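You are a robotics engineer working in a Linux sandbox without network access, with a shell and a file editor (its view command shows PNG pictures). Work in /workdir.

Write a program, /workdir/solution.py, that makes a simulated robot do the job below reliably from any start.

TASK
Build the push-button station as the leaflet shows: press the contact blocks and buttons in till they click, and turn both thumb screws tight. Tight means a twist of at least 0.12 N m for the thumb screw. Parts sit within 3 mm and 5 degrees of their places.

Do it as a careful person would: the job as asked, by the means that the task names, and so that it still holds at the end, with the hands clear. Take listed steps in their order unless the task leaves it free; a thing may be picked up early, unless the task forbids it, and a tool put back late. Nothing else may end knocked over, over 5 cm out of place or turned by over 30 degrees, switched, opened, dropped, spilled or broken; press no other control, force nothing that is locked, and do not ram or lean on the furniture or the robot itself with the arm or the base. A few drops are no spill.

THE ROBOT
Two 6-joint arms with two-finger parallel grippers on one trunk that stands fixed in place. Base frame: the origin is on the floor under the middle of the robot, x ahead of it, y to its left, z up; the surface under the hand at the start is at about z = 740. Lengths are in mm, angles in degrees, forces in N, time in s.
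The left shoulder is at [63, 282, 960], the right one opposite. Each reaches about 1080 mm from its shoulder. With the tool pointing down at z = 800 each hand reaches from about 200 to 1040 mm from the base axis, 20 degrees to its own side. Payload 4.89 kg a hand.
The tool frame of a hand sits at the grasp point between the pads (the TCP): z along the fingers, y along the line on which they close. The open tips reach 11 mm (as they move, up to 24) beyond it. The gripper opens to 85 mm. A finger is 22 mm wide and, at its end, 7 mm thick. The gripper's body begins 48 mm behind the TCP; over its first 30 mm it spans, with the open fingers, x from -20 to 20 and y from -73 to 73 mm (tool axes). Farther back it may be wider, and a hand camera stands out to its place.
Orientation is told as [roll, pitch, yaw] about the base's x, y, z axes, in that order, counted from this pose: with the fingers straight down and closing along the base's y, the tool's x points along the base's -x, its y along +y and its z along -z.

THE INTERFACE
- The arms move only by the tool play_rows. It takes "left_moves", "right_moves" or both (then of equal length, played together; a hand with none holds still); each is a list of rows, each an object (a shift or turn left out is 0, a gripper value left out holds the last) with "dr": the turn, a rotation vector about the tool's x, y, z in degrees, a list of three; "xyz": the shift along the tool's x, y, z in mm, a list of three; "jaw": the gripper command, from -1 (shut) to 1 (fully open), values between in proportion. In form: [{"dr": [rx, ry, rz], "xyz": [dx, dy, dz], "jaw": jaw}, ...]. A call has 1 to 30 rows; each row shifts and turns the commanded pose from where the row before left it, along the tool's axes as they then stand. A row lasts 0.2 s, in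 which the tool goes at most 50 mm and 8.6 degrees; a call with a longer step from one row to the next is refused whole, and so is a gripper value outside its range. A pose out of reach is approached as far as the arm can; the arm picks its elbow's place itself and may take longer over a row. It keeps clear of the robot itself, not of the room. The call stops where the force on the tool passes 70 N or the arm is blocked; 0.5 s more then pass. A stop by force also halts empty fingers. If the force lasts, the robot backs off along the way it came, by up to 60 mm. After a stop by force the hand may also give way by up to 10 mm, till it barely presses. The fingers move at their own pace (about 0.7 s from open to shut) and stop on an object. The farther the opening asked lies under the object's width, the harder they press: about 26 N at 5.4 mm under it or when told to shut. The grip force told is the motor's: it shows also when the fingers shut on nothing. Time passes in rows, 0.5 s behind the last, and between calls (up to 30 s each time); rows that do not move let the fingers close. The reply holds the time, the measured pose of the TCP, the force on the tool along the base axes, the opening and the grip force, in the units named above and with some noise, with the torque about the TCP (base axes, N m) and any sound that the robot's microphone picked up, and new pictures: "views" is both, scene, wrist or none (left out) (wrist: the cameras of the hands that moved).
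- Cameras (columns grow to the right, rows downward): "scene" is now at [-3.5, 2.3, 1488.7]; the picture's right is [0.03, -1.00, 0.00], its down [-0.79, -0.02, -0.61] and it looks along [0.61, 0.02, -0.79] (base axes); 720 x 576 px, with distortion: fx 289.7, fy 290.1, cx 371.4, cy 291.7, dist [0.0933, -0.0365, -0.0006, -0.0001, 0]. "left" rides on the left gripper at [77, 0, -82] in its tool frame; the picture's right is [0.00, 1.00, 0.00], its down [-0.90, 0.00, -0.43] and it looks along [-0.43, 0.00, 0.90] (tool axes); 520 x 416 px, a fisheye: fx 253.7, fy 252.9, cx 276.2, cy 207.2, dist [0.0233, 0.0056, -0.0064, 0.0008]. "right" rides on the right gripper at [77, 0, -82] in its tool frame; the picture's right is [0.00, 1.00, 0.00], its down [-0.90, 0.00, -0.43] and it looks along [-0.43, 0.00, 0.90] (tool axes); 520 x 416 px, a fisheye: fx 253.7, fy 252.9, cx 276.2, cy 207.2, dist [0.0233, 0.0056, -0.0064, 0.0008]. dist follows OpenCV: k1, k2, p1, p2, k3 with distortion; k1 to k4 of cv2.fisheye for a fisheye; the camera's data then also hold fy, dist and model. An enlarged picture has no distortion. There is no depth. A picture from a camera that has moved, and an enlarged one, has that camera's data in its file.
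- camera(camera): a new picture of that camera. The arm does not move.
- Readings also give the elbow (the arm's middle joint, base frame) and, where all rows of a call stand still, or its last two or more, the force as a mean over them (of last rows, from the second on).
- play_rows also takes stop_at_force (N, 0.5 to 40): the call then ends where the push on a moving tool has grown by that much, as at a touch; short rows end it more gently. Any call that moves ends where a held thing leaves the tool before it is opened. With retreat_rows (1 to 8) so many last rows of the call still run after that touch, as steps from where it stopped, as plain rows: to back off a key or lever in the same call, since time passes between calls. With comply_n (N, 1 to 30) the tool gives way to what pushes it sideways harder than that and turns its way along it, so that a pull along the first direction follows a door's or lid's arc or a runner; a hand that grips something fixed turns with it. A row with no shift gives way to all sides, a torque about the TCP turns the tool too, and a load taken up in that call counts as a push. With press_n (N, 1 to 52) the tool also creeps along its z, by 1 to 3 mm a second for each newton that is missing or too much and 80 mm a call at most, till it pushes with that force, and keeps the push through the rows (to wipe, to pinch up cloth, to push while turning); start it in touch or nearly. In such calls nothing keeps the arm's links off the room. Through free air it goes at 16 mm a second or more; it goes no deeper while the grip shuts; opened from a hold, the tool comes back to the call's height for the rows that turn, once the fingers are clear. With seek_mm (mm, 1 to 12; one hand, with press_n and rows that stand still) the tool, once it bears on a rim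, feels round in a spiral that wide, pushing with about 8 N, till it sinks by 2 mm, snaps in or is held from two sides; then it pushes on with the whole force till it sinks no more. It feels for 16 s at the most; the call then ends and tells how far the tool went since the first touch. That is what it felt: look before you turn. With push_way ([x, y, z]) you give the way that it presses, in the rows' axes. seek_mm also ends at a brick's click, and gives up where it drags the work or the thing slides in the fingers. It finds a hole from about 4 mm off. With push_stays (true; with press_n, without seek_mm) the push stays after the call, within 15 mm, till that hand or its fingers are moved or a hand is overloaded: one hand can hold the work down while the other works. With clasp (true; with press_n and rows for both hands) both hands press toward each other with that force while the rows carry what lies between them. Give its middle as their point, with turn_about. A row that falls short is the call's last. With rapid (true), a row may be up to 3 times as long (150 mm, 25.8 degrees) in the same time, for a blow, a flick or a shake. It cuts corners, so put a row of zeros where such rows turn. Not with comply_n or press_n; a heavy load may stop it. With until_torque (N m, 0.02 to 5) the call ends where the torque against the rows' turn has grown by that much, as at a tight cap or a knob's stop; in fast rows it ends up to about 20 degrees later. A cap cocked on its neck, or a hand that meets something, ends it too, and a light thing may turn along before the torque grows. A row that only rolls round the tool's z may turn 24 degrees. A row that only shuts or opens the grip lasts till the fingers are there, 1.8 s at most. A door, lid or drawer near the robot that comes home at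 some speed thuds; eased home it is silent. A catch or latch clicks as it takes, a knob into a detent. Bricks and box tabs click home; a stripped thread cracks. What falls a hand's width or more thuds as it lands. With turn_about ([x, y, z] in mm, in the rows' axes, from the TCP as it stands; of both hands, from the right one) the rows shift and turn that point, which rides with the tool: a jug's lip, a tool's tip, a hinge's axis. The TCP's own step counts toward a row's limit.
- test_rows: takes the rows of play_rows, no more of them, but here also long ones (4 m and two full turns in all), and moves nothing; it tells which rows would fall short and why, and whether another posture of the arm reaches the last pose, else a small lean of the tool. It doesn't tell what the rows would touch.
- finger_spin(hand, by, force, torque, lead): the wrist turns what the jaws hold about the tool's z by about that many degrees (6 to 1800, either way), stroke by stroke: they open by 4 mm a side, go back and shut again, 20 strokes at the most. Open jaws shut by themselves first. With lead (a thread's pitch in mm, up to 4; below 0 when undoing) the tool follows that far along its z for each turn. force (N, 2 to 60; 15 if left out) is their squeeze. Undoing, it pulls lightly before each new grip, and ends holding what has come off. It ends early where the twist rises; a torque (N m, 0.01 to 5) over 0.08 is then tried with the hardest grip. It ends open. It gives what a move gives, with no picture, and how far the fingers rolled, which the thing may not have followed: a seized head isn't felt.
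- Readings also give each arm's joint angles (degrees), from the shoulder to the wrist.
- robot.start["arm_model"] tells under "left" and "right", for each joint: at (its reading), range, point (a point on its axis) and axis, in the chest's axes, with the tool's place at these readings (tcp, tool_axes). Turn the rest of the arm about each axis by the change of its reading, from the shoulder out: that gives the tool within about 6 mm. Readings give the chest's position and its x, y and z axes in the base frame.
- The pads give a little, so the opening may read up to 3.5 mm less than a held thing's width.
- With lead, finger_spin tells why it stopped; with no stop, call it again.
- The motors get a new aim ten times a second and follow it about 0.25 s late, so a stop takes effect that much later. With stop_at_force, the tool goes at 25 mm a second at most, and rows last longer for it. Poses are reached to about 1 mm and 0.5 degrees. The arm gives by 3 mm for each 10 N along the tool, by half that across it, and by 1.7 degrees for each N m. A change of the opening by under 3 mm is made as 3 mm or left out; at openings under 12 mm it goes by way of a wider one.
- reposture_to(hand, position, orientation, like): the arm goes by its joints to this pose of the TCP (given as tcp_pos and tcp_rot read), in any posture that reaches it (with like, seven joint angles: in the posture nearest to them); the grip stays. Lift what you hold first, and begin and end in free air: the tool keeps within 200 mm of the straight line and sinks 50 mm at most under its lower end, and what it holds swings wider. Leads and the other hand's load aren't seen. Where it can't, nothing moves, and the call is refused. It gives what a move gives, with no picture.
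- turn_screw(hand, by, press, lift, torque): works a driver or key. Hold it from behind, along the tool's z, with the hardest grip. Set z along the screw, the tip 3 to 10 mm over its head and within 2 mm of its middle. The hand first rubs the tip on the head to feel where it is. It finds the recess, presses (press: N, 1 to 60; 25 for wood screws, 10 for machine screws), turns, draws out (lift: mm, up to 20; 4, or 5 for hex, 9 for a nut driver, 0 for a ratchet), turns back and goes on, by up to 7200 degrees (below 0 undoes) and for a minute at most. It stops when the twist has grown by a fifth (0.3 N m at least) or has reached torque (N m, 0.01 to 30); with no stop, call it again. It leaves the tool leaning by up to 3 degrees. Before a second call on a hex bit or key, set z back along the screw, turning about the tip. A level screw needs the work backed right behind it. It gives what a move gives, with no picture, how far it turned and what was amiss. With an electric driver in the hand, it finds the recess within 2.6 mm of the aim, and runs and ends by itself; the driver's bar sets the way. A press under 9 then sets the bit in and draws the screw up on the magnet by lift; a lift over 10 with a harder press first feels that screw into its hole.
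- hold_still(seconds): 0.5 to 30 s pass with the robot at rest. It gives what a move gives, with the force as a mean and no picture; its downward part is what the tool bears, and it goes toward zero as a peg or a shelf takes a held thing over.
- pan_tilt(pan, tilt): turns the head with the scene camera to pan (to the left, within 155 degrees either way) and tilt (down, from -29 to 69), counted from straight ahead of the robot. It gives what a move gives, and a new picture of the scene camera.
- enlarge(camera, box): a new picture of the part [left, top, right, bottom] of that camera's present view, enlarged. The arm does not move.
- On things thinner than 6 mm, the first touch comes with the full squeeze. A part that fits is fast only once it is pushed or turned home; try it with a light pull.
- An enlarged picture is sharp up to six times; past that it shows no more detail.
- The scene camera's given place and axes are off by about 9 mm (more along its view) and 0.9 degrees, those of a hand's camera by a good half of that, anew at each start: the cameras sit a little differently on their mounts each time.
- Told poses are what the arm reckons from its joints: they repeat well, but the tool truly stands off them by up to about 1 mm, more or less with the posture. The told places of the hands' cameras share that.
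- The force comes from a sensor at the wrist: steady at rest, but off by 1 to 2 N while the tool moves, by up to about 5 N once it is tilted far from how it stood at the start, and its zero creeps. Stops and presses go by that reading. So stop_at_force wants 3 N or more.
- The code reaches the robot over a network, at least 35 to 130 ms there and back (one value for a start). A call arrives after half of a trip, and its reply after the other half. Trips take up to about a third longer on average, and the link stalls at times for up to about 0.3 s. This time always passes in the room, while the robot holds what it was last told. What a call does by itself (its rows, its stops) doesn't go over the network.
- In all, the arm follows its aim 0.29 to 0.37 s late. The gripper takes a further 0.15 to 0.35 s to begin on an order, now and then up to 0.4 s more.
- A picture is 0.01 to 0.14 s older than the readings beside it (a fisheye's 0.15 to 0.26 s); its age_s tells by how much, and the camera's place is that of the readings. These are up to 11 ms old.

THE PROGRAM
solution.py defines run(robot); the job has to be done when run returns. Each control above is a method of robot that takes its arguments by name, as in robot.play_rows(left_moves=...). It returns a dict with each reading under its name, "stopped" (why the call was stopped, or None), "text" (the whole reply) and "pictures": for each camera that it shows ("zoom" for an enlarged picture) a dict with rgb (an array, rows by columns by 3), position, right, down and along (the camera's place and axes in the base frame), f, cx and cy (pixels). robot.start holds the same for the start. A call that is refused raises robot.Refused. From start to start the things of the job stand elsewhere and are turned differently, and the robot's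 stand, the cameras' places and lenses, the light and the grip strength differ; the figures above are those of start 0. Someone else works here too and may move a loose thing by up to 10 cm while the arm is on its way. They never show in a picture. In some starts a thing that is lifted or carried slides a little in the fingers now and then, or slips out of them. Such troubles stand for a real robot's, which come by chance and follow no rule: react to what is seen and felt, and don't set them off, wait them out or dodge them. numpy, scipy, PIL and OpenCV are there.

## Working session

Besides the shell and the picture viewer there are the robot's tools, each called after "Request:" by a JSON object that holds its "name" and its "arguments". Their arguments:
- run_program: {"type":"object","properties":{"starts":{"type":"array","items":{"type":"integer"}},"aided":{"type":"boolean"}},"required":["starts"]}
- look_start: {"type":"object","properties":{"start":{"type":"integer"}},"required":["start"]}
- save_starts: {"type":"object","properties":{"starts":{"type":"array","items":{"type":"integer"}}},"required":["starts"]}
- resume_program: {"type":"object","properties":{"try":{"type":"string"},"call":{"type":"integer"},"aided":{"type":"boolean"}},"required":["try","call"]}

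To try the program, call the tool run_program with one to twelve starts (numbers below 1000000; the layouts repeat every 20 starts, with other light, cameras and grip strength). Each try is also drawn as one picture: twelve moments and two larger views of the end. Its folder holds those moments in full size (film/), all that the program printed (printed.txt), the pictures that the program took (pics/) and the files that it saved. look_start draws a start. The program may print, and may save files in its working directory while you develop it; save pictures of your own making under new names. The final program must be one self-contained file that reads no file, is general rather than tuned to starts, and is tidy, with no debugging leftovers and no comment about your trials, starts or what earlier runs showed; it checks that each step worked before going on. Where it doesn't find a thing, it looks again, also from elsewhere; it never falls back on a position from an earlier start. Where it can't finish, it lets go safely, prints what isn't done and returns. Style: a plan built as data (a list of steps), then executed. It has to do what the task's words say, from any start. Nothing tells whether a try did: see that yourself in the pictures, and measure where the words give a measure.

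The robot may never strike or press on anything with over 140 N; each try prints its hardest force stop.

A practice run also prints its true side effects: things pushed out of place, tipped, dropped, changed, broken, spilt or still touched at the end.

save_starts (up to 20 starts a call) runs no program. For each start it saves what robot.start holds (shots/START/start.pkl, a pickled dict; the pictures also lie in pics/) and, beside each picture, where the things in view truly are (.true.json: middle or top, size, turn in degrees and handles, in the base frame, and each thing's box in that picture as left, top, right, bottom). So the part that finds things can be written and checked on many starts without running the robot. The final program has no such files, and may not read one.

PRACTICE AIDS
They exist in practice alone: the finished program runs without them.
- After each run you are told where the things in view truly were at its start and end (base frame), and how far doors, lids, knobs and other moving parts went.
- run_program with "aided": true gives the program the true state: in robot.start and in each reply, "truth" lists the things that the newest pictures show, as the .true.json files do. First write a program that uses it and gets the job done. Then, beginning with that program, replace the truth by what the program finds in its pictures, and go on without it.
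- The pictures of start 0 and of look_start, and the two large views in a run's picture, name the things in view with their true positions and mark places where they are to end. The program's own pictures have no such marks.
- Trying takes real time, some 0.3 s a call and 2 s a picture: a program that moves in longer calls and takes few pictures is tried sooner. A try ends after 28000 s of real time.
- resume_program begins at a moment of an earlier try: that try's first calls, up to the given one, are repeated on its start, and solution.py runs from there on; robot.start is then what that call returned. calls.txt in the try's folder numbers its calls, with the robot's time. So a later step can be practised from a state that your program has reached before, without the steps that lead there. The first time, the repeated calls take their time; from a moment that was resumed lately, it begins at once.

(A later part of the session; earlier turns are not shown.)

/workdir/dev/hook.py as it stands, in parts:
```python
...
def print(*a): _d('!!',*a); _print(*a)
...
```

View /workdir/pics/m.png

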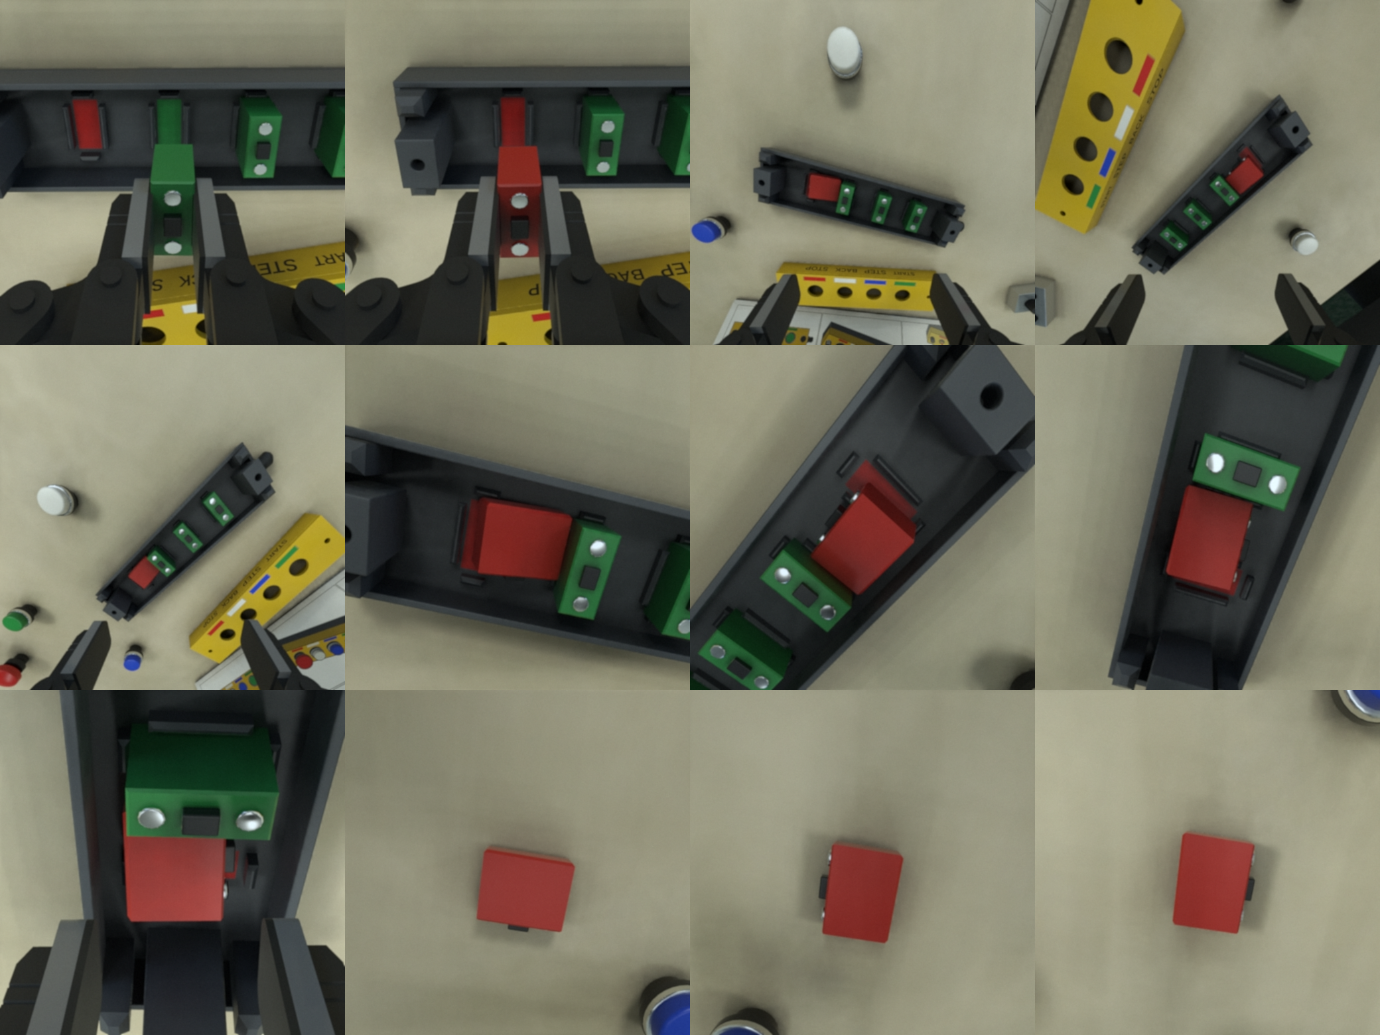

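```bash
cd /workdir; cat > solution.py <<'EOF'
def run(robot):
    r = robot.camera(camera="scene")
    print([(u["name"][:9], u["centre"], u["tilt"]) for u in r["truth"] if "block" in u["name"] or "base" in u["name"]])
EOF
for f in 022_start0 022_start4 026_start19; do echo == $f; grep -B22 -A6 "press .* 36 ->" runs/$f/dbg.txt | grep -v "^.*feel  -> 0" | cut -c1-190; done
```

```text
== 022_start0
356 v31    play_rows {'heard': 'snap'}
356 v31 press right 19 -> None [569.8  26.1 780.3] 
359 v31 carry_out  second green contact block -> True  (1.7s)
364 v32 survey  -> None <station t0 [569.9, 50.5, 751.0] y98.3 s0.00> clutter 136  
370 v33 measure  right <green block t90 [507.5, -180.3, 756.0] y57.6 s0.85> -> <green block t0 [510.7, -180.8, 752.5] y59.7 s0.62>  
381 v34 feel  -> 1.23 [-0.4 -1.1  0.4] 
382 v34 take  -> None right green block fit14 14.1 mid[0.2, 0.0, 25.3] pitch-0.1 lean0 
384 v34 feel  -> 1.02 [ 0.4  0.3 -0.9] 
389 v35 check_load right  -> None mid[0.2, 0.1, 23.8] pitch-0.1 s0.63 err[-1.8, -1.0, -1.6] truetilt 179 vs 0 
389 v35 sight_station  right  -> [568.6, 47.5, 740.0]/[0.0, 0.0, 98.6] s0.85 
395 v35    play_rows {'stopped': 'stopped in row 5 (right hand): touch'}
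395 v35 feel  -> 4.33 [0.1 0.1 4.3] 
398 v35 press right 19 -> None [566.1  68.7 781.7] 
408 v35    play_rows {'the right tool went since the first touch': [-7.0, -4.7, 0.0]}
408 v35 press right 19 -> None [559.   64.  781.9] 
408 v36 check_load right  -> None mid[0.2, 0.1, 23.3] pitch-0.1 s0.68 err[-2.4, -0.5, -2.0] truetilt 179 vs 2 
408 v36 sight_station  right  -> [562.8, 43.1, 740.3]/[0.0, 0.0, 100.1] s0.83 
408 v36 misfit  right third green contact block -> [0.67 1.73 1.59]  
414 v37 sight_station  right  <station t0 [562.8, 43.1, 751.0] y100.1 s0.00> -> [562.8, 43.1, 740.1]/[0.0, 0.0, 100.1] s0.80 
414 v37 misfit  right third green contact block -> [0.06 2.08 0.12]  
421 v37    play_rows {'stopped': 'stopped in row 7 (right hand): touch'}
421 v37 feel  -> 3.32 [0.4 0.4 3.3] 
424 v37 press right 36 -> None [559.9  64.7 796. ] 
427 v38 sight_station  right  <station t0 [562.8, 43.1, 751.0] y100.1 s0.00> -> [563.0, 43.0, 740.0]/[0.0, 0.0, 100.1] s0.79 
427 v38 misfit  right third green contact block -> [0.07 2.27 0.18]  
427 v38 carry_out  third green contact block -> True  (3.0s)
432 v39 survey  -> None <station t0 [563.0, 43.0, 751.0] y100.1 s0.00> clutter 136  
437 v40 measure  left <red block t90 [442.5, 257.7, 747.0] y6.0 s0.79> -> <red block t90 [441.8, 256.6, 747.0] y5.8 s0.95>  
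== 022_start4
280 v23 survey  -> None <station t0 [580.8, 60.3, 751.0] y-92.0 s0.00> clutter 3140  
286 v24 measure  left <red block t90 [663.6, 311.6, 747.0] y-82.9 s0.76> -> <red block t90 [664.4, 309.9, 747.0] y92.5 s0.90>  
298 v25 take  -> None left red block pass32 31.9 mid[-0.2, 0.0, 19.2] pitch89.9 lean0 
309 v26 check_load left  -> None mid[-0.5, 0.0, 19.3] pitch90.0 s0.77 err[1.5, 0.3, 0.3] truetilt 135 vs 45 
317 v26 feel  -> 1.10 [ 0.4  0.4 -0.9] 
319 v26 take  -> None right red block fit14 13.9 mid[0.6, 0.0, 23.9] pitch0.2 lean45 
330 v27 check_load right  -> None mid[0.5, 0.1, 23.8] pitch0.3 s0.57 err[-0.9, 0.6, -2.7] truetilt 180 vs 0 
330 v27 sight_station  right  -> [581.3, 60.5, 740.0]/[-0.0, -0.0, -91.8] s0.87 
338 v27    play_rows {'stopped': 'stopped in row 6 (right hand): touch'}
338 v27 feel  -> 4.53 [-0.1 -0.2  4.5] 
341 v27 press right 19 -> None [579.8  -2.6 782.7] 
352 v27    play_rows {'the right tool went since the first touch': [-5.8, -4.9, 0.0]}
352 v27 press right 19 -> None [574.1  -7.4 782.7] 
352 v28 check_load right  -> None mid[0.4, 0.1, 23.7] pitch0.4 s0.63 err[-0.7, 0.4, -2.5] truetilt 179 vs 1 
352 v28 sight_station  right  -> [577.0, 55.1, 740.1]/[-0.0, -0.0, -92.8] s0.82 
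352 v28 misfit  right red contact block -> [0.18 2.39 0.86]  
357 v29 sight_station  right  <station t0 [577.0, 55.1, 751.0] y-92.8 s0.00> -> [577.5, 55.2, 739.8]/[-0.0, -0.0, -92.8] s0.80 
357 v29 misfit  right red contact block -> [0.07 1.99 0.20]  
362 v29    play_rows {'stopped': 'stopped in row 7 (right hand): touch'}
362 v29 feel  -> 3.01 [0.1 0.4 3. ] 
365 v29 press right 36 -> None [575.   -6.8 795.9] 
368 v30 sight_station  right  <station t0 [577.5, 55.2, 751.0] y-92.8 s0.00> -> [577.2, 55.1, 740.0]/[-0.0, -0.0, -92.8] s0.80 
368 v30 misfit  right red contact block -> [0.11 2.24 0.18]  
368 v30 carry_out  red contact block -> True  (2.9s)
372 v31 survey  -> None <station t0 [577.2, 55.1, 751.0] y-92.8 s0.00> clutter 3140  
378 v32 measure  left <lid t0 [741.8, 201.7, 753.0] y-86.4 s0.00> -> <lid t0 [741.7, 201.7, 753.0] y-86.3 s0.74>  (1.2s)
== 026_start19
1310 v100    play_rows {'stopped': 'stopped in row 4 (right hand): touch'}
1310 v100 feel  -> 4.85 [0.1 0.3 4.8] 
1317 v100    play_rows {'stopped': 'stopped in row 2 (right hand): it sank and bears again, or is held from two sides', 'the right tool went since the first touch': [-1.0, 0.2, 0.8]}
1317 v100 press right 7 -> None [337.7 -56.4 786. ] 
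1317 v100 !! third green contact block: the green block did not go in
1322 v101 measure  right <station t0 [359.0, -54.0, 751.0] y-172.5 s0.00> 110 -> <station t0 [358.5, -53.6, 751.0] y-172.5 s0.77>  (3.1s)
1327 v102 check_load right  -> None mid[0.1, 0.1, 26.1] pitch-0.2 s0.54 err[-0.3, 0.9, -1.8] truetilt 178 vs 1 
1327 v102 sight_station  right  -> [357.6, -53.7, 740.1]/[-0.0, -0.0, -172.3] s0.88 
1336 v102    play_rows {'stopped': 'stopped in row 5 (right hand): touch'}
1336 v102 feel  -> 4.67 [0.2 0.3 4.7] 
1338 v102 press right 19 -> None [337.2 -55.9 785.3] 
1355 v102    play_rows {'the right tool went since the first touch': [-3.2, -1.5, -0.1]}
1355 v102 press right 19 -> None [334.  -57.5 785.1] 
1355 v103 check_load right  -> None mid[-0.0, 0.5, 25.7] pitch0.2 s0.62 err[-0.9, 0.9, -2.9] truetilt 177 vs 1 
1355 v103 sight_station  right  -> [355.1, -54.9, 740.6]/[-0.0, -0.0, -172.8] s0.90 
1355 v103 misfit  right third green contact block -> [0.45 2.30 1.37]  
1360 v104 sight_station  right  <station t0 [355.1, -54.9, 751.0] y-172.8 s0.00> -> [355.5, -55.0, 740.1]/[-0.0, -0.0, -172.5] s0.81 
1360 v104 misfit  right third green contact block -> [0.11 2.40 0.21]  
1367 v104    play_rows {'stopped': 'stopped in row 6 (right hand): touch'}
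1367 v104 feel  -> 5.78 [0.1 0.1 5.8] 
1370 v104 press right 36 -> None [335.1 -57.4 795.6] 
1372 v105 sight_station  right  <station t0 [355.5, -55.0, 751.0] y-172.5 s0.00> -> [355.7, -54.4, 740.2]/[-0.0, -0.0, -172.6] s0.81 
1372 v105 misfit  right third green contact block -> [0.07 2.41 0.21]  
1372 v105 FITTED green block contact block [0.2, -0.9, 0.0] tilt 180
1372 v105 carry_out  third green contact block -> True  (148.3s)
1377 v106 survey  -> None <station t0 [355.7, -54.4, 751.0] y-172.6 s0.00> clutter 1828  
1383 v107 measure  left <red block t90 [343.5, 160.1, 747.0] y153.0 s0.69> -> <red block t90 [343.2, 160.4, 747.0] y152.9 s0.93>  
```

Request:
{"name": "resume_program", "arguments": {"try": "028_start54", "call": 182, "aided": true}}

```text
start 54: the program ran to its end; ended at 376 s after 1 calls; force stops 0; side effects: none; picture: runs/029_start54/film.png
truly, at the start (base frame, mm): station base middle [507.0, 60.0, 762.0], turned -102.0 degrees; station lid middle [636.0, 46.0, 753.0], turned -90.0 degrees; contact block middle [480.0, 285.0, 747.0], turned -64.0 degrees; push button middle [381.0, -158.0, 756.0], turned -76.0 degrees; contact block middle [339.0, 442.0, 747.0], turned 172.0 degrees; push button middle [549.0, -141.0, 756.0], turned -127.0 degrees; contact block middle [465.0, 348.0, 747.0], turned 63.0 degrees; push button middle [376.0, 19.0, 756.0], turned 13.0 degrees; contact block middle [311.0, 208.0, 747.0], turned 163.0 degrees; mushroom button middle [397.0, -267.0, 762.0], turned -32.0 degrees; thumb screw middle [632.0, 360.0, 759.0], turned 104.0 degrees; thumb screw middle [644.0, 312.0, 759.0], turned 104.0 degrees; screw stand middle [638.0, 336.0, 750.0], turned -76.0 degrees; shipping label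 middle [563.0, -480.0, 815.0], turned -90.0 degrees; leaflet middle [795.0, 47.0, 873.0], turned -95.0 degrees; label feeder middle [601.0, -480.0, 777.0], turned -90.0 degrees
truly, at the end (base frame, mm): station base middle [504.0, 53.0, 762.0], turned -102.0 degrees; station lid middle [636.0, 46.0, 753.0], turned -90.0 degrees; contact block middle [515.0, 106.0, 758.0], turned 78.0 degrees; push button middle [381.0, -158.0, 756.0], turned -76.0 degrees; contact block middle [498.0, 24.0, 758.0], turned 78.0 degrees; push button middle [549.0, -141.0, 756.0], turned -127.0 degrees; contact block middle [507.0, 65.0, 758.0], turned 78.0 degrees; push button middle [376.0, 19.0, 756.0], turned 13.0 degrees; contact block middle [311.0, 208.0, 747.0], turned 163.0 degrees; mushroom button middle [397.0, -267.0, 762.0], turned -32.0 degrees; thumb screw middle [632.0, 360.0, 759.0], turned 104.0 degrees; thumb screw middle [644.0, 312.0, 759.0], turned 104.0 degrees
[('station b', [504.0, 53.0, 762.0], 0), ('contact b', [515.0, 106.0, 758.0], 0), ('contact b', [498.0, 24.0, 758.0], 0), ('contact b', [507.0, 65.0, 758.0], 0), ('contact b', [311.0, 208.0, 747.0], 90)]
```

Request:
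{"name": "resume_program", "arguments": {"try": "028_start54", "call": 244, "aided": true}}

```text
start 54: the program ran to its end; ended at 527 s after 1 calls; force stops 0; side effects: none; picture: runs/030_start54/film.png
truly, at the start (base frame, mm): station base middle [507.0, 60.0, 762.0], turned -102.0 degrees; station lid middle [636.0, 46.0, 753.0], turned -90.0 degrees; contact block middle [480.0, 285.0, 747.0], turned -64.0 degrees; push button middle [381.0, -158.0, 756.0], turned -76.0 degrees; contact block middle [339.0, 442.0, 747.0], turned 172.0 degrees; push button middle [549.0, -141.0, 756.0], turned -127.0 degrees; contact block middle [465.0, 348.0, 747.0], turned 63.0 degrees; push button middle [376.0, 19.0, 756.0], turned 13.0 degrees; contact block middle [311.0, 208.0, 747.0], turned 163.0 degrees; mushroom button middle [397.0, -267.0, 762.0], turned -32.0 degrees; thumb screw middle [632.0, 360.0, 759.0], turned 104.0 degrees; thumb screw middle [644.0, 312.0, 759.0], turned 104.0 degrees; screw stand middle [638.0, 336.0, 750.0], turned -76.0 degrees; shipping label middle [563.0, -480.0, 815.0], turned -90.0 degrees; leaflet middle [795.0, 47.0, 873.0], turned -95.0 degrees; label feeder middle [601.0, -480.0, 777.0], turned -90.0 degrees
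truly, at the end (base frame, mm): station base middle [504.0, 52.0, 762.0], turned -101.0 degrees; station lid middle [636.0, 46.0, 753.0], turned -90.0 degrees; contact block middle [515.0, 105.0, 758.0], turned 79.0 degrees; push button middle [381.0, -158.0, 756.0], turned -76.0 degrees; contact block middle [499.0, 23.0, 758.0], turned 79.0 degrees; push button middle [549.0, -141.0, 756.0], turned -127.0 degrees; contact block middle [507.0, 64.0, 758.0], turned 79.0 degrees; push button middle [376.0, 19.0, 756.0], turned 13.0 degrees; contact block middle [536.0, -292.0, 754.0], turned 113.0 degrees; mushroom button middle [397.0, -267.0, 762.0], turned -32.0 degrees; thumb screw middle [632.0, 360.0, 759.0], turned 104.0 degrees; thumb screw middle [644.0, 312.0, 759.0], turned 104.0 degrees; leaflet middle [795.0, 47.0, 873.0], turned -95.0 degrees; screw stand middle [638.0, 336.0, 750.0], turned -76.0 degrees
[('station b', [504.0, 52.0, 762.0], 0), ('contact b', [515.0, 105.0, 758.0], 0), ('contact b', [499.0, 23.0, 758.0], 0), ('contact b', [507.0, 64.0, 758.0], 0), ('contact b', [536.0, -292.0, 754.0], 0)]
```

Request:
{"name": "resume_program", "arguments": {"try": "028_start54", "call": 256, "aided": true}}

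```text
start 54: the program ran to its end; ended at 551 s after 1 calls; force stops 0; side effects: none; picture: runs/031_start54/film.png
truly, at the start (base frame, mm): station base middle [507.0, 60.0, 762.0], turned -102.0 degrees; station lid middle [636.0, 46.0, 753.0], turned -90.0 degrees; contact block middle [480.0, 285.0, 747.0], turned -64.0 degrees; push button middle [381.0, -158.0, 756.0], turned -76.0 degrees; contact block middle [339.0, 442.0, 747.0], turned 172.0 degrees; push button middle [549.0, -141.0, 756.0], turned -127.0 degrees; contact block middle [465.0, 348.0, 747.0], turned 63.0 degrees; push button middle [376.0, 19.0, 756.0], turned 13.0 degrees; contact block middle [311.0, 208.0, 747.0], turned 163.0 degrees; mushroom button middle [397.0, -267.0, 762.0], turned -32.0 degrees; thumb screw middle [632.0, 360.0, 759.0], turned 104.0 degrees; thumb screw middle [644.0, 312.0, 759.0], turned 104.0 degrees; screw stand middle [638.0, 336.0, 750.0], turned -76.0 degrees; shipping label middle [563.0, -480.0, 815.0], turned -90.0 degrees; leaflet middle [795.0, 47.0, 873.0], turned -95.0 degrees; label feeder middle [601.0, -480.0, 777.0], turned -90.0 degrees
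truly, at the end (base frame, mm): station base middle [504.0, 52.0, 762.0], turned -101.0 degrees; station lid middle [636.0, 46.0, 753.0], turned -90.0 degrees; contact block middle [515.0, 105.0, 758.0], turned 79.0 degrees; push button middle [381.0, -158.0, 756.0], turned -76.0 degrees; contact block middle [499.0, 23.0, 758.0], turned 79.0 degrees; push button middle [549.0, -141.0, 756.0], turned -127.0 degrees; contact block middle [507.0, 64.0, 758.0], turned 79.0 degrees; push button middle [376.0, 19.0, 756.0], turned 13.0 degrees; contact block middle [536.0, -292.0, 754.0], turned 113.0 degrees; mushroom button middle [397.0, -267.0, 762.0], turned -32.0 degrees; thumb screw middle [632.0, 360.0, 759.0], turned 104.0 degrees; thumb screw middle [644.0, 312.0, 759.0], turned 104.0 degrees
[('station b', [504.0, 52.0, 762.0], 0), ('contact b', [515.0, 105.0, 758.0], 0), ('contact b', [499.0, 23.0, 758.0], 0), ('contact b', [507.0, 64.0, 758.0], 0), ('contact b', [536.0, -292.0, 754.0], 0)]
```

```bash
cd /workdir; cat dev/build.sh; wc -l dev/p*.py; cat dev/p1_vision.py
```

```text
#!/bin/bash
# build.sh [final|extra files]
cd /workdir/dev
if [ "$1" = final ]; then cat p[0-9]_*.py > ../solution.py; else cat p[0-9]_*.py hook.py "$@" > ../solution.py; fi
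cd .. && python3 -c "import solution" && wc -l solution.py
  393 dev/p1_vision.py
  400 dev/p2_parts.py
  266 dev/p3_robot.py
  409 dev/p4_bench.py
  273 dev/p5_job.py
 1741 total
"""Builds the push-button station: contact blocks, lid, thumb screws, buttons.

The scene camera finds the parts, a hand camera measures them by fitting their outlines, and every
part is lined up in a picture that shows it together with its place. Units: mm, degrees, N.
"""
import contextlib
import copy
import functools
import itertools
import re
from collections import Counter, namedtuple

import cv2
import numpy as np
from scipy import ndimage
from scipy.optimize import least_squares
from scipy.spatial import ConvexHull, cKDTree
from scipy.spatial.distance import cdist
from scipy.spatial.transform import Rotation


class Setback(Exception):
    """Something did not go as planned; the step may be tried again."""


class Unreachable(Setback):
    """This hand cannot get there."""


class Mismatch(Setback):
    """A thing is not what or where it was taken to be."""


# ---------------------------------------------------------------- geometry

TABLE = 740.0
WORK_CORNERS = (165.0, -540.0), (900.0, 540.0)
X, Y, Z = np.eye(3)
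FINGERS_DOWN = np.diag([-1.0, 1.0, -1.0])


def turn(vector):
    return Rotation.from_rotvec(np.array(vector, float), degrees=True).as_matrix()


def turn_of(matrix):
    return Rotation.from_matrix(matrix).as_rotvec(degrees=True)


def turn_between(start, end):
    """The shortest turn, as a vector in degrees, that takes one direction to the other."""
    axis = np.cross(start, end)
    return axis / max(length(axis), 1e-9) * np.degrees(np.arctan2(length(axis), np.dot(start, end)))


def wrap(angle, period=360.0):
    return (angle + period / 2) % period - period / 2


def bearing(vector):
    return float(np.degrees(np.arctan2(vector[1], vector[0])))


def length(vector):
    return float(np.linalg.norm(vector))


class Pose:
    """A place p and axes R (columns). pose @ other chains poses; pose(points) maps points."""

    def __init__(self, p=(0, 0, 0), R=None):
        self.p = np.array(p, float)
        self.R = np.eye(3) if R is None else np.array(R, float)

    def __call__(self, points):
        return np.asarray(points, float) @ self.R.T + self.p

    def __matmul__(self, other):
        return Pose(self(other.p), self.R @ other.R)

    def inverse(self):
        return Pose(-self.R.T @ self.p, self.R.T)

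    def shifted(self, by):
        return Pose(self.p + by, self.R)

    @property
    def yaw(self):
        """Heading of the pose, read from its y axis, which stays level in all poses used here."""
        return float(wrap(bearing(self.R[:, 1]) - 90))


def level(x, y, z, yaw=0.0):
    return Pose((x, y, z), turn(Z * yaw))


def beyond(edge, points):
    """How far points lie outside the table's edge, which is given as a convex hull's line equations."""
    return (np.asarray(points)[..., :2] @ edge[:, :2].T + edge[:, 2]).max(axis=-1)


def tool_axes(yaw, tilt=0.0):
    """Fingers down, then tilted about their closing line (above 0 lifts the camera) and turned."""
    return turn(Z * yaw) @ turn(Y * tilt) @ FINGERS_DOWN


# ---------------------------------------------------------------- shapes

class Solid:
    """A convex piece of a shape, a flat mark or a bore.

    Its outline is looked for if it has a colour. If it hides, it covers what lies behind it.
    """

    def __init__(self, colour, points, hides=True, bore=False):
        self.colour, self.points, self.bore = colour, np.array(points, float), bore
        self.bulky = not bore and np.linalg.matrix_rank(self.points - self.points[0], tol=1e-6) == 3
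        self.hides = hides and self.bulky
        self.planes = np.unique(ConvexHull(self.points).equations.round(5), axis=0) if self.bulky else np.empty((0, 4))

    def at(self, pose):
        moved, normals = copy.copy(self), self.planes[:, :3] @ pose.R.T
        moved.points, moved.planes = pose(self.points), np.column_stack([normals, self.planes[:, 3] - normals @ pose.p])
        return moved

    def distance(self, points):
        """About how far points lie outside the solid (below 0: inside)."""
        return (points @ self.planes[:, :3].T + self.planes[:, 3]).max(axis=1)

    def skin(self):
        """Points spread over the surface."""
        low, high = self.points.min(axis=0), self.points.max(axis=0)
        spacing = 6.0 if length(high - low) < 300 else 10.0
        ticks = [np.linspace(a, b, int((b - a) / spacing) + 2) for a, b in zip(low, high)]
        points = np.array(list(itertools.product(*ticks)))
        return np.vstack([self.points[::2], points[np.abs(self.distance(points) + 1.5) < 2.5]])

    def crossed(self, eye, points, grown, beyond):
        """Which of the sight lines from eye to the points (or on beyond them) pass through the solid."""
        start = self.planes[:, :3] @ eye + self.planes[:, 3] - grown
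        rate = (points - eye) @ self.planes[:, :3].T
        when = -start / np.where(np.abs(rate) < 1e-9, 1e-9, rate)
        enter = np.where(rate < 0, when, 0).max(axis=1)
        leave = np.where(rate >= 0, when, np.inf if beyond else 1).min(axis=1)
        return enter < (leave if beyond else np.minimum(leave, 1))


def box(xs, ys, zs):
    return list(itertools.product(xs, ys, zs))


def both(half, middle=0.0):
    return middle - half, middle + half


def drum(*rings, x=0.0, sides=36):
    """Corner points of an upright round body, given as rings of (diameter, height)."""
    angles = np.linspace(0, 2 * np.pi, sides, endpoint=False)
    return [(x + d / 2 * np.cos(a), d / 2 * np.sin(a), z) for d, z in rings for a in angles]


def placed(shape, pose):
    return [solid.at(pose) for solid in shape]


# ---------------------------------------------------------------- pictures

TABLE_TINT = np.array([1.0, 0.9, 0.72])
COLOURLESS = ("white", "grey", "black", "steel")
EDGE_MIX = {"green": (-1, 1, 0), "red": (1, -1, 0), "blue": (-1, 0, 1), "yellow": (0, 1, -1), "grey": (-1, 0, 0.8),
            "white": (-0.5, 0, 1), "steel": (-0.5, 0, 1), "black": (-0.4, -0.4, -0.2), "facet": (0.6, 0.6, 0)}


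def ramp(values, low, high):
    return np.clip((values - low) / (high - low), 0, 1).astype(np.float32)


def sample(image, uv):
    uv = np.asarray(uv)
    return ndimage.map_coordinates(image, [uv[..., 1], uv[..., 0]], order=1, mode="nearest")


def table_tint(rgb):
    """The colour of the table top in a picture that shows much of it."""
    pixels = cv2.blur(rgb, (5, 5))[::3, ::3].reshape(-1, 3).astype(float) + 1
    ratios = pixels / pixels[:, :1]
    near = (np.abs(ratios - TABLE_TINT).max(axis=1) < 0.14) & (pixels[:, 1] > 0.4 * np.median(pixels[:, 1]))
    return np.median(ratios[near], axis=0) if near.mean() > 0.03 else TABLE_TINT


class View:
    """An enlarged picture (no distortion) with its camera's pose: x right, y down, z along.

    Beyond the table's edge, colourless things cannot be told from the floor and are left out.
    """

    def __init__(self, picture, camera, tint, covers=(), edge=None):
        self.camera, self.covers = camera, list(covers)
        self.f, self.centre = picture["f"], np.array([picture["cx"], picture["cy"]])
        self.rgb = (picture["rgb"] * (TABLE_TINT / tint)).astype(np.float32)
        self.size = np.array(self.rgb.shape[1::-1])
        soft = cv2.GaussianBlur(self.rgb, (0, 0), 1.2) / TABLE_TINT.astype(np.float32)
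        r, g, b = np.log(soft + 4).transpose(2, 0, 1)
        plain = (np.abs(r - g) < 0.08) & (np.abs(b - g) < 0.1) & (g > np.percentile(g, 80) - 0.9)
        self.light = float(np.exp(np.median(g[plain]) if plain.mean() > 0.02 else np.percentile(g, 85)))
        shade = g - np.log(self.light)
        self.maps = {"green": ramp(g - np.maximum(r, b - 0.15) + 0.1 * ramp(shade, -1.1, -0.7), 0.22, 0.42),
                     "red": ramp(r - g, 0.45, 0.75),
                     "blue": ramp(b - np.maximum(r, g), 0.45, 0.7),
                     "yellow": ramp(np.minimum(r, g) - b, 0.3, 0.6) * ramp(r - g, -0.35, -0.15) * ramp(shade, -1.1, -0.8)}
        pixels = np.dstack(np.meshgrid(*map(np.arange, self.size)))
        self.backed = np.float32(np.ones_like(shade) if edge is None else beyond(edge, self.on_level(pixels, TABLE)) < 0)
        neutral = self.backed * (1 - np.max(list(self.maps.values()), axis=0))
        self.maps["black"] = neutral * ramp(-shade, 0.6, 1.0)
        self.maps["grey"] = np.maximum(neutral * ramp(b - r, 0.045, 0.13), self.maps["black"])
        self.maps["white"] = self.maps["grey"] - self.maps["black"]
        self.maps["table"] = neutral - self.maps["grey"]
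        self.shade, self.edges = shade, {}

    def edge_image(self, colour):
        if colour not in self.edges:
            mixed = self.rgb @ np.array(EDGE_MIX[colour], np.float32) / self.light
            self.edges[colour] = cv2.GaussianBlur(mixed, (0, 0), 1.0)
        return self.edges[colour]

    def project(self, points, camera=None):
        camera = camera or self.camera
        local = (np.asarray(points, float) - camera.p) @ camera.R
        return self.centre + self.f * local[..., :2] / np.maximum(local[..., 2:], 1.0)

    def on_level(self, uv, z):
        offset = (np.asarray(uv, float) - self.centre) / self.f
        rays = np.concatenate([offset, np.ones_like(offset[..., :1])], axis=-1) @ self.camera.R.T
        return self.camera.p + rays * (z - self.camera.p[2]) / np.minimum(rays[..., 2:], -0.05)

    def scale(self, point):
        """Pixels to the mm at that point."""
        return self.f / max(float((point - self.camera.p) @ self.camera.R[:, 2]), 1.0)

    def shows(self, uv, margin=0):
        return ((uv >= margin) & (uv <= self.size - 1 - margin)).all(axis=-1)


Outline = namedtuple("Outline", "points normals colours")


def rim(view, solid, spacing):
    """Points along a solid's outline in the picture, with the outward direction at each."""
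    if solid.bore:
        lower, upper = np.split(solid.points, 2)
        outward = upper - upper.mean(axis=0)
        corners = np.where((np.sum(outward * (view.camera.p - upper), axis=1) > 0)[:, None], upper, lower)
    else:
        order = cv2.convexHull(view.project(solid.points).astype(np.float32), returnPoints=False).ravel()
        corners = solid.points[order]
    uv = view.project(corners)
    sides = np.roll(uv, -1, axis=0) - uv
    spans = np.linalg.norm(sides, axis=1) + 1e-9
    ends = np.cumsum(spans)
    count = int(np.clip(ends[-1] / spacing, 12, 400))
    along = (np.arange(count) + 0.5) * ends[-1] / count
    k = np.searchsorted(ends, along)
    share = 1 - (ends[k] - along) / spans[k]
    points = corners[k] + (np.roll(corners, -1, axis=0) - corners)[k] * share[:, None]
    normals = sides[k][:, ::-1] * [1, -1] / spans[k][:, None]
    normals *= np.sign(np.sum(normals * (view.project(points) - uv.mean(axis=0))))
    return points, normals


def outline(view, shape, covers=(), spacing=6.0):
    """The visible stretches of a placed shape's outlines."""
    eye, found = view.camera.p, []
    for solid in shape:
        if not solid.colour:
            continue
        points, normals = rim(view, solid, spacing)
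        uv = view.project(points)
        seen = view.shows(uv, 3) & ((sample(view.backed, uv) > 0.5) | (solid.colour not in COLOURLESS))
        for other in shape:
            if other is solid or not other.bulky or not seen.any():
                continue
            if other.colour == solid.colour and solid.bulky:
                seen &= ~other.crossed(eye, points, 0.1, True)
            elif other.hides:
                seen &= ~other.crossed(eye, points, -0.15, False)
        for other in itertools.chain(view.covers, covers):
            if other.hides and seen.any():
                seen &= ~other.crossed(eye, points, 0.0, False)
        found.append((points[seen], normals[seen], np.full(seen.sum(), solid.colour)))
    return Outline(*(np.concatenate(column) for column in zip(*found)))


def find_edges(view, line, reach):
    """For each outline point the nearby place where its colour ends, and how clear that edge is."""
    uv = view.project(line.points)
    steps = np.arange(-int(reach) - 2, int(reach) + 3)
    across = line.normals[:, ::-1] * [1, -1]
    probes = (uv[:, None, None] + line.normals[:, None, None] * steps[None, :, None, None]
              + across[:, None, None] * np.array([-2.0, 0.0, 2.0])[None, None, :, None])
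    profile = np.zeros(probes.shape[:2])
    for colour in set(line.colours):
        chosen = line.colours == colour
        profile[chosen] = sample(view.edge_image(colour), probes[chosen]).mean(axis=2)
    drop = profile[:, :-2] - profile[:, 2:]
    drop = np.where((line.colours == "facet")[:, None], np.abs(drop), drop)
    steps = steps[1:-1]
    peak = (drop[:, 1:-1] >= drop[:, :-2]) & (drop[:, 1:-1] >= drop[:, 2:])
    merit = np.where(peak, drop[:, 1:-1], 0) * np.exp(-0.5 * (steps[1:-1] / reach) ** 2)
    best, rows = merit.argmax(axis=1) + 1, np.arange(len(uv))
    left, top, right = drop[rows, best - 1], drop[rows, best], drop[rows, best + 1]
    shift = steps[best] + np.clip(0.5 * (right - left) / np.maximum(2 * top - left - right, 1e-6), -0.5, 0.5)
    return uv + line.normals * shift[:, None], ramp(top, 0.006, 0.03) * (merit.max(axis=1, initial=0) > 0)


def nudged(pose, change, axes):
    """The pose after a shift (first three) and a turn about its own origin (last three) along these axes."""
    return Pose(pose.p + axes @ change[:3], turn(axes @ change[3:]) @ pose.R)


ON_TABLE = (10, 10, 0, 0, 0, 20)
ON_LEVEL = (10, 10, 1, 0, 0, 20)
NEARLY_LEVEL = (10, 10, 10, 2, 2, 5)
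ANYHOW = (10, 10, 10, 20, 20, 20)


def fit(views, shape, pose, free=ON_TABLE, axes=np.eye(3), covers=(), reach=3.0):
    """Moves a shape till its outlines lie on the pictures' edges.

    free tells how far it is expected to shift along and turn about the axes (0: not at all).
    """
    free = np.array(free, float)
    loose, change = free > 0, np.zeros(6)
    scale = np.mean([view.scale(pose.p) for view in views])
    for span in np.maximum(np.array([1, 1, 0.6, 0.35, 0.2, 0.1]) * reach * scale, 3):
        now = nudged(pose, change, axes)
        lines = [outline(view, placed(shape, now), covers) for view in views]
        edges, clear = zip(*(find_edges(view, line, span) for view, line in zip(views, lines)))
        clear = np.concatenate(clear)
        if len(clear) < 10:
            return pose
        trust = clear * 8 * len(views) / (len(clear) * max(0.25 * scale, 0.5) ** 2)

        def misses(trial):
            move = nudged(pose, trial, axes) @ now.inverse()
            return np.concatenate([np.sum((view.project(move(line.points)) - found) * line.normals, axis=1)
                                   for view, line, found in zip(views, lines, edges)])

        for _ in range(4):
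            miss = misses(change)
            slopes = np.column_stack([(misses(change + 0.01 * unit) - miss) / 0.01 for unit in np.eye(6)[loose]])
            weight = trust / (1 + (miss / max(0.25 * span, 0.7)) ** 2) ** 2
            normal = slopes.T @ (slopes * weight[:, None]) + np.diag(free[loose] ** -2)
            change[loose] -= np.linalg.solve(normal, slopes.T @ (weight * miss) + change[loose] / free[loose] ** 2)
    return nudged(pose, change, axes)


def contrast(view, line, shifts, depths):
    """For each shift, how much of its colour lies just inside the outline and not just outside.

    Black may shine white, steel may look dark, and a facet's edge shows as a step in the shading.
    """
    uv = view.project(line.points[None] + np.asarray(shifts)[:, None])
    total, maps = np.zeros(len(uv)), view.maps
    for colour, depth in itertools.product(set(line.colours), depths):
        chosen = line.colours == colour
        inner, outer = (tuple(np.clip(np.rint(uv[:, chosen] + out * line.normals[chosen]), 0, view.size - 1).astype(int).T[::-1])
                        for out in (-depth, depth))
        if colour == "facet":
            step = (maps["green"][inner] + maps["red"][inner]) * ramp(np.abs(view.shade[inner] - view.shade[outer]), 0.08, 0.25)
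        elif colour == "steel":
            step = np.maximum(maps["white"][inner] - maps["white"][outer], ramp(view.shade[outer] - view.shade[inner], 0.15, 0.4))
        else:
            step = maps[colour][inner] - maps[colour][outer]
        if colour == "black":
            step = step + 0.6 * maps["white"][inner] * (1 - maps["grey"][outer])
        total += step.sum(axis=0)
    return total / (len(depths) * len(line.points))


def search(views, shape, poses, radius, covers=(), step=1.5, ways=(X, Y)):
    """Each pose shifted along the ways by up to radius to where it matches best: (score, pose), best first."""
    ticks = np.arange(-int(radius / step), int(radius / step) + 1) * step
    shifts = np.array([shift for shift in itertools.product(ticks, repeat=len(ways)) if length(shift) <= radius]) @ np.array(ways)
    found = []
    for pose in poses:
        solids, scores = placed(shape, pose), np.zeros(len(shifts))
        for view in views:
            depth = max(step * view.scale(pose.p), 1.5)
            line = outline(view, solids, covers, spacing=1.7 * depth)
            if len(line.points) >= 10:
                scores += contrast(view, line, shifts, (depth, 2 * depth)) / len(views)
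        found.append((float(scores.max()), pose.shifted(shifts[scores.argmax()])))
    return sorted(found, key=lambda match: -match[0])
```

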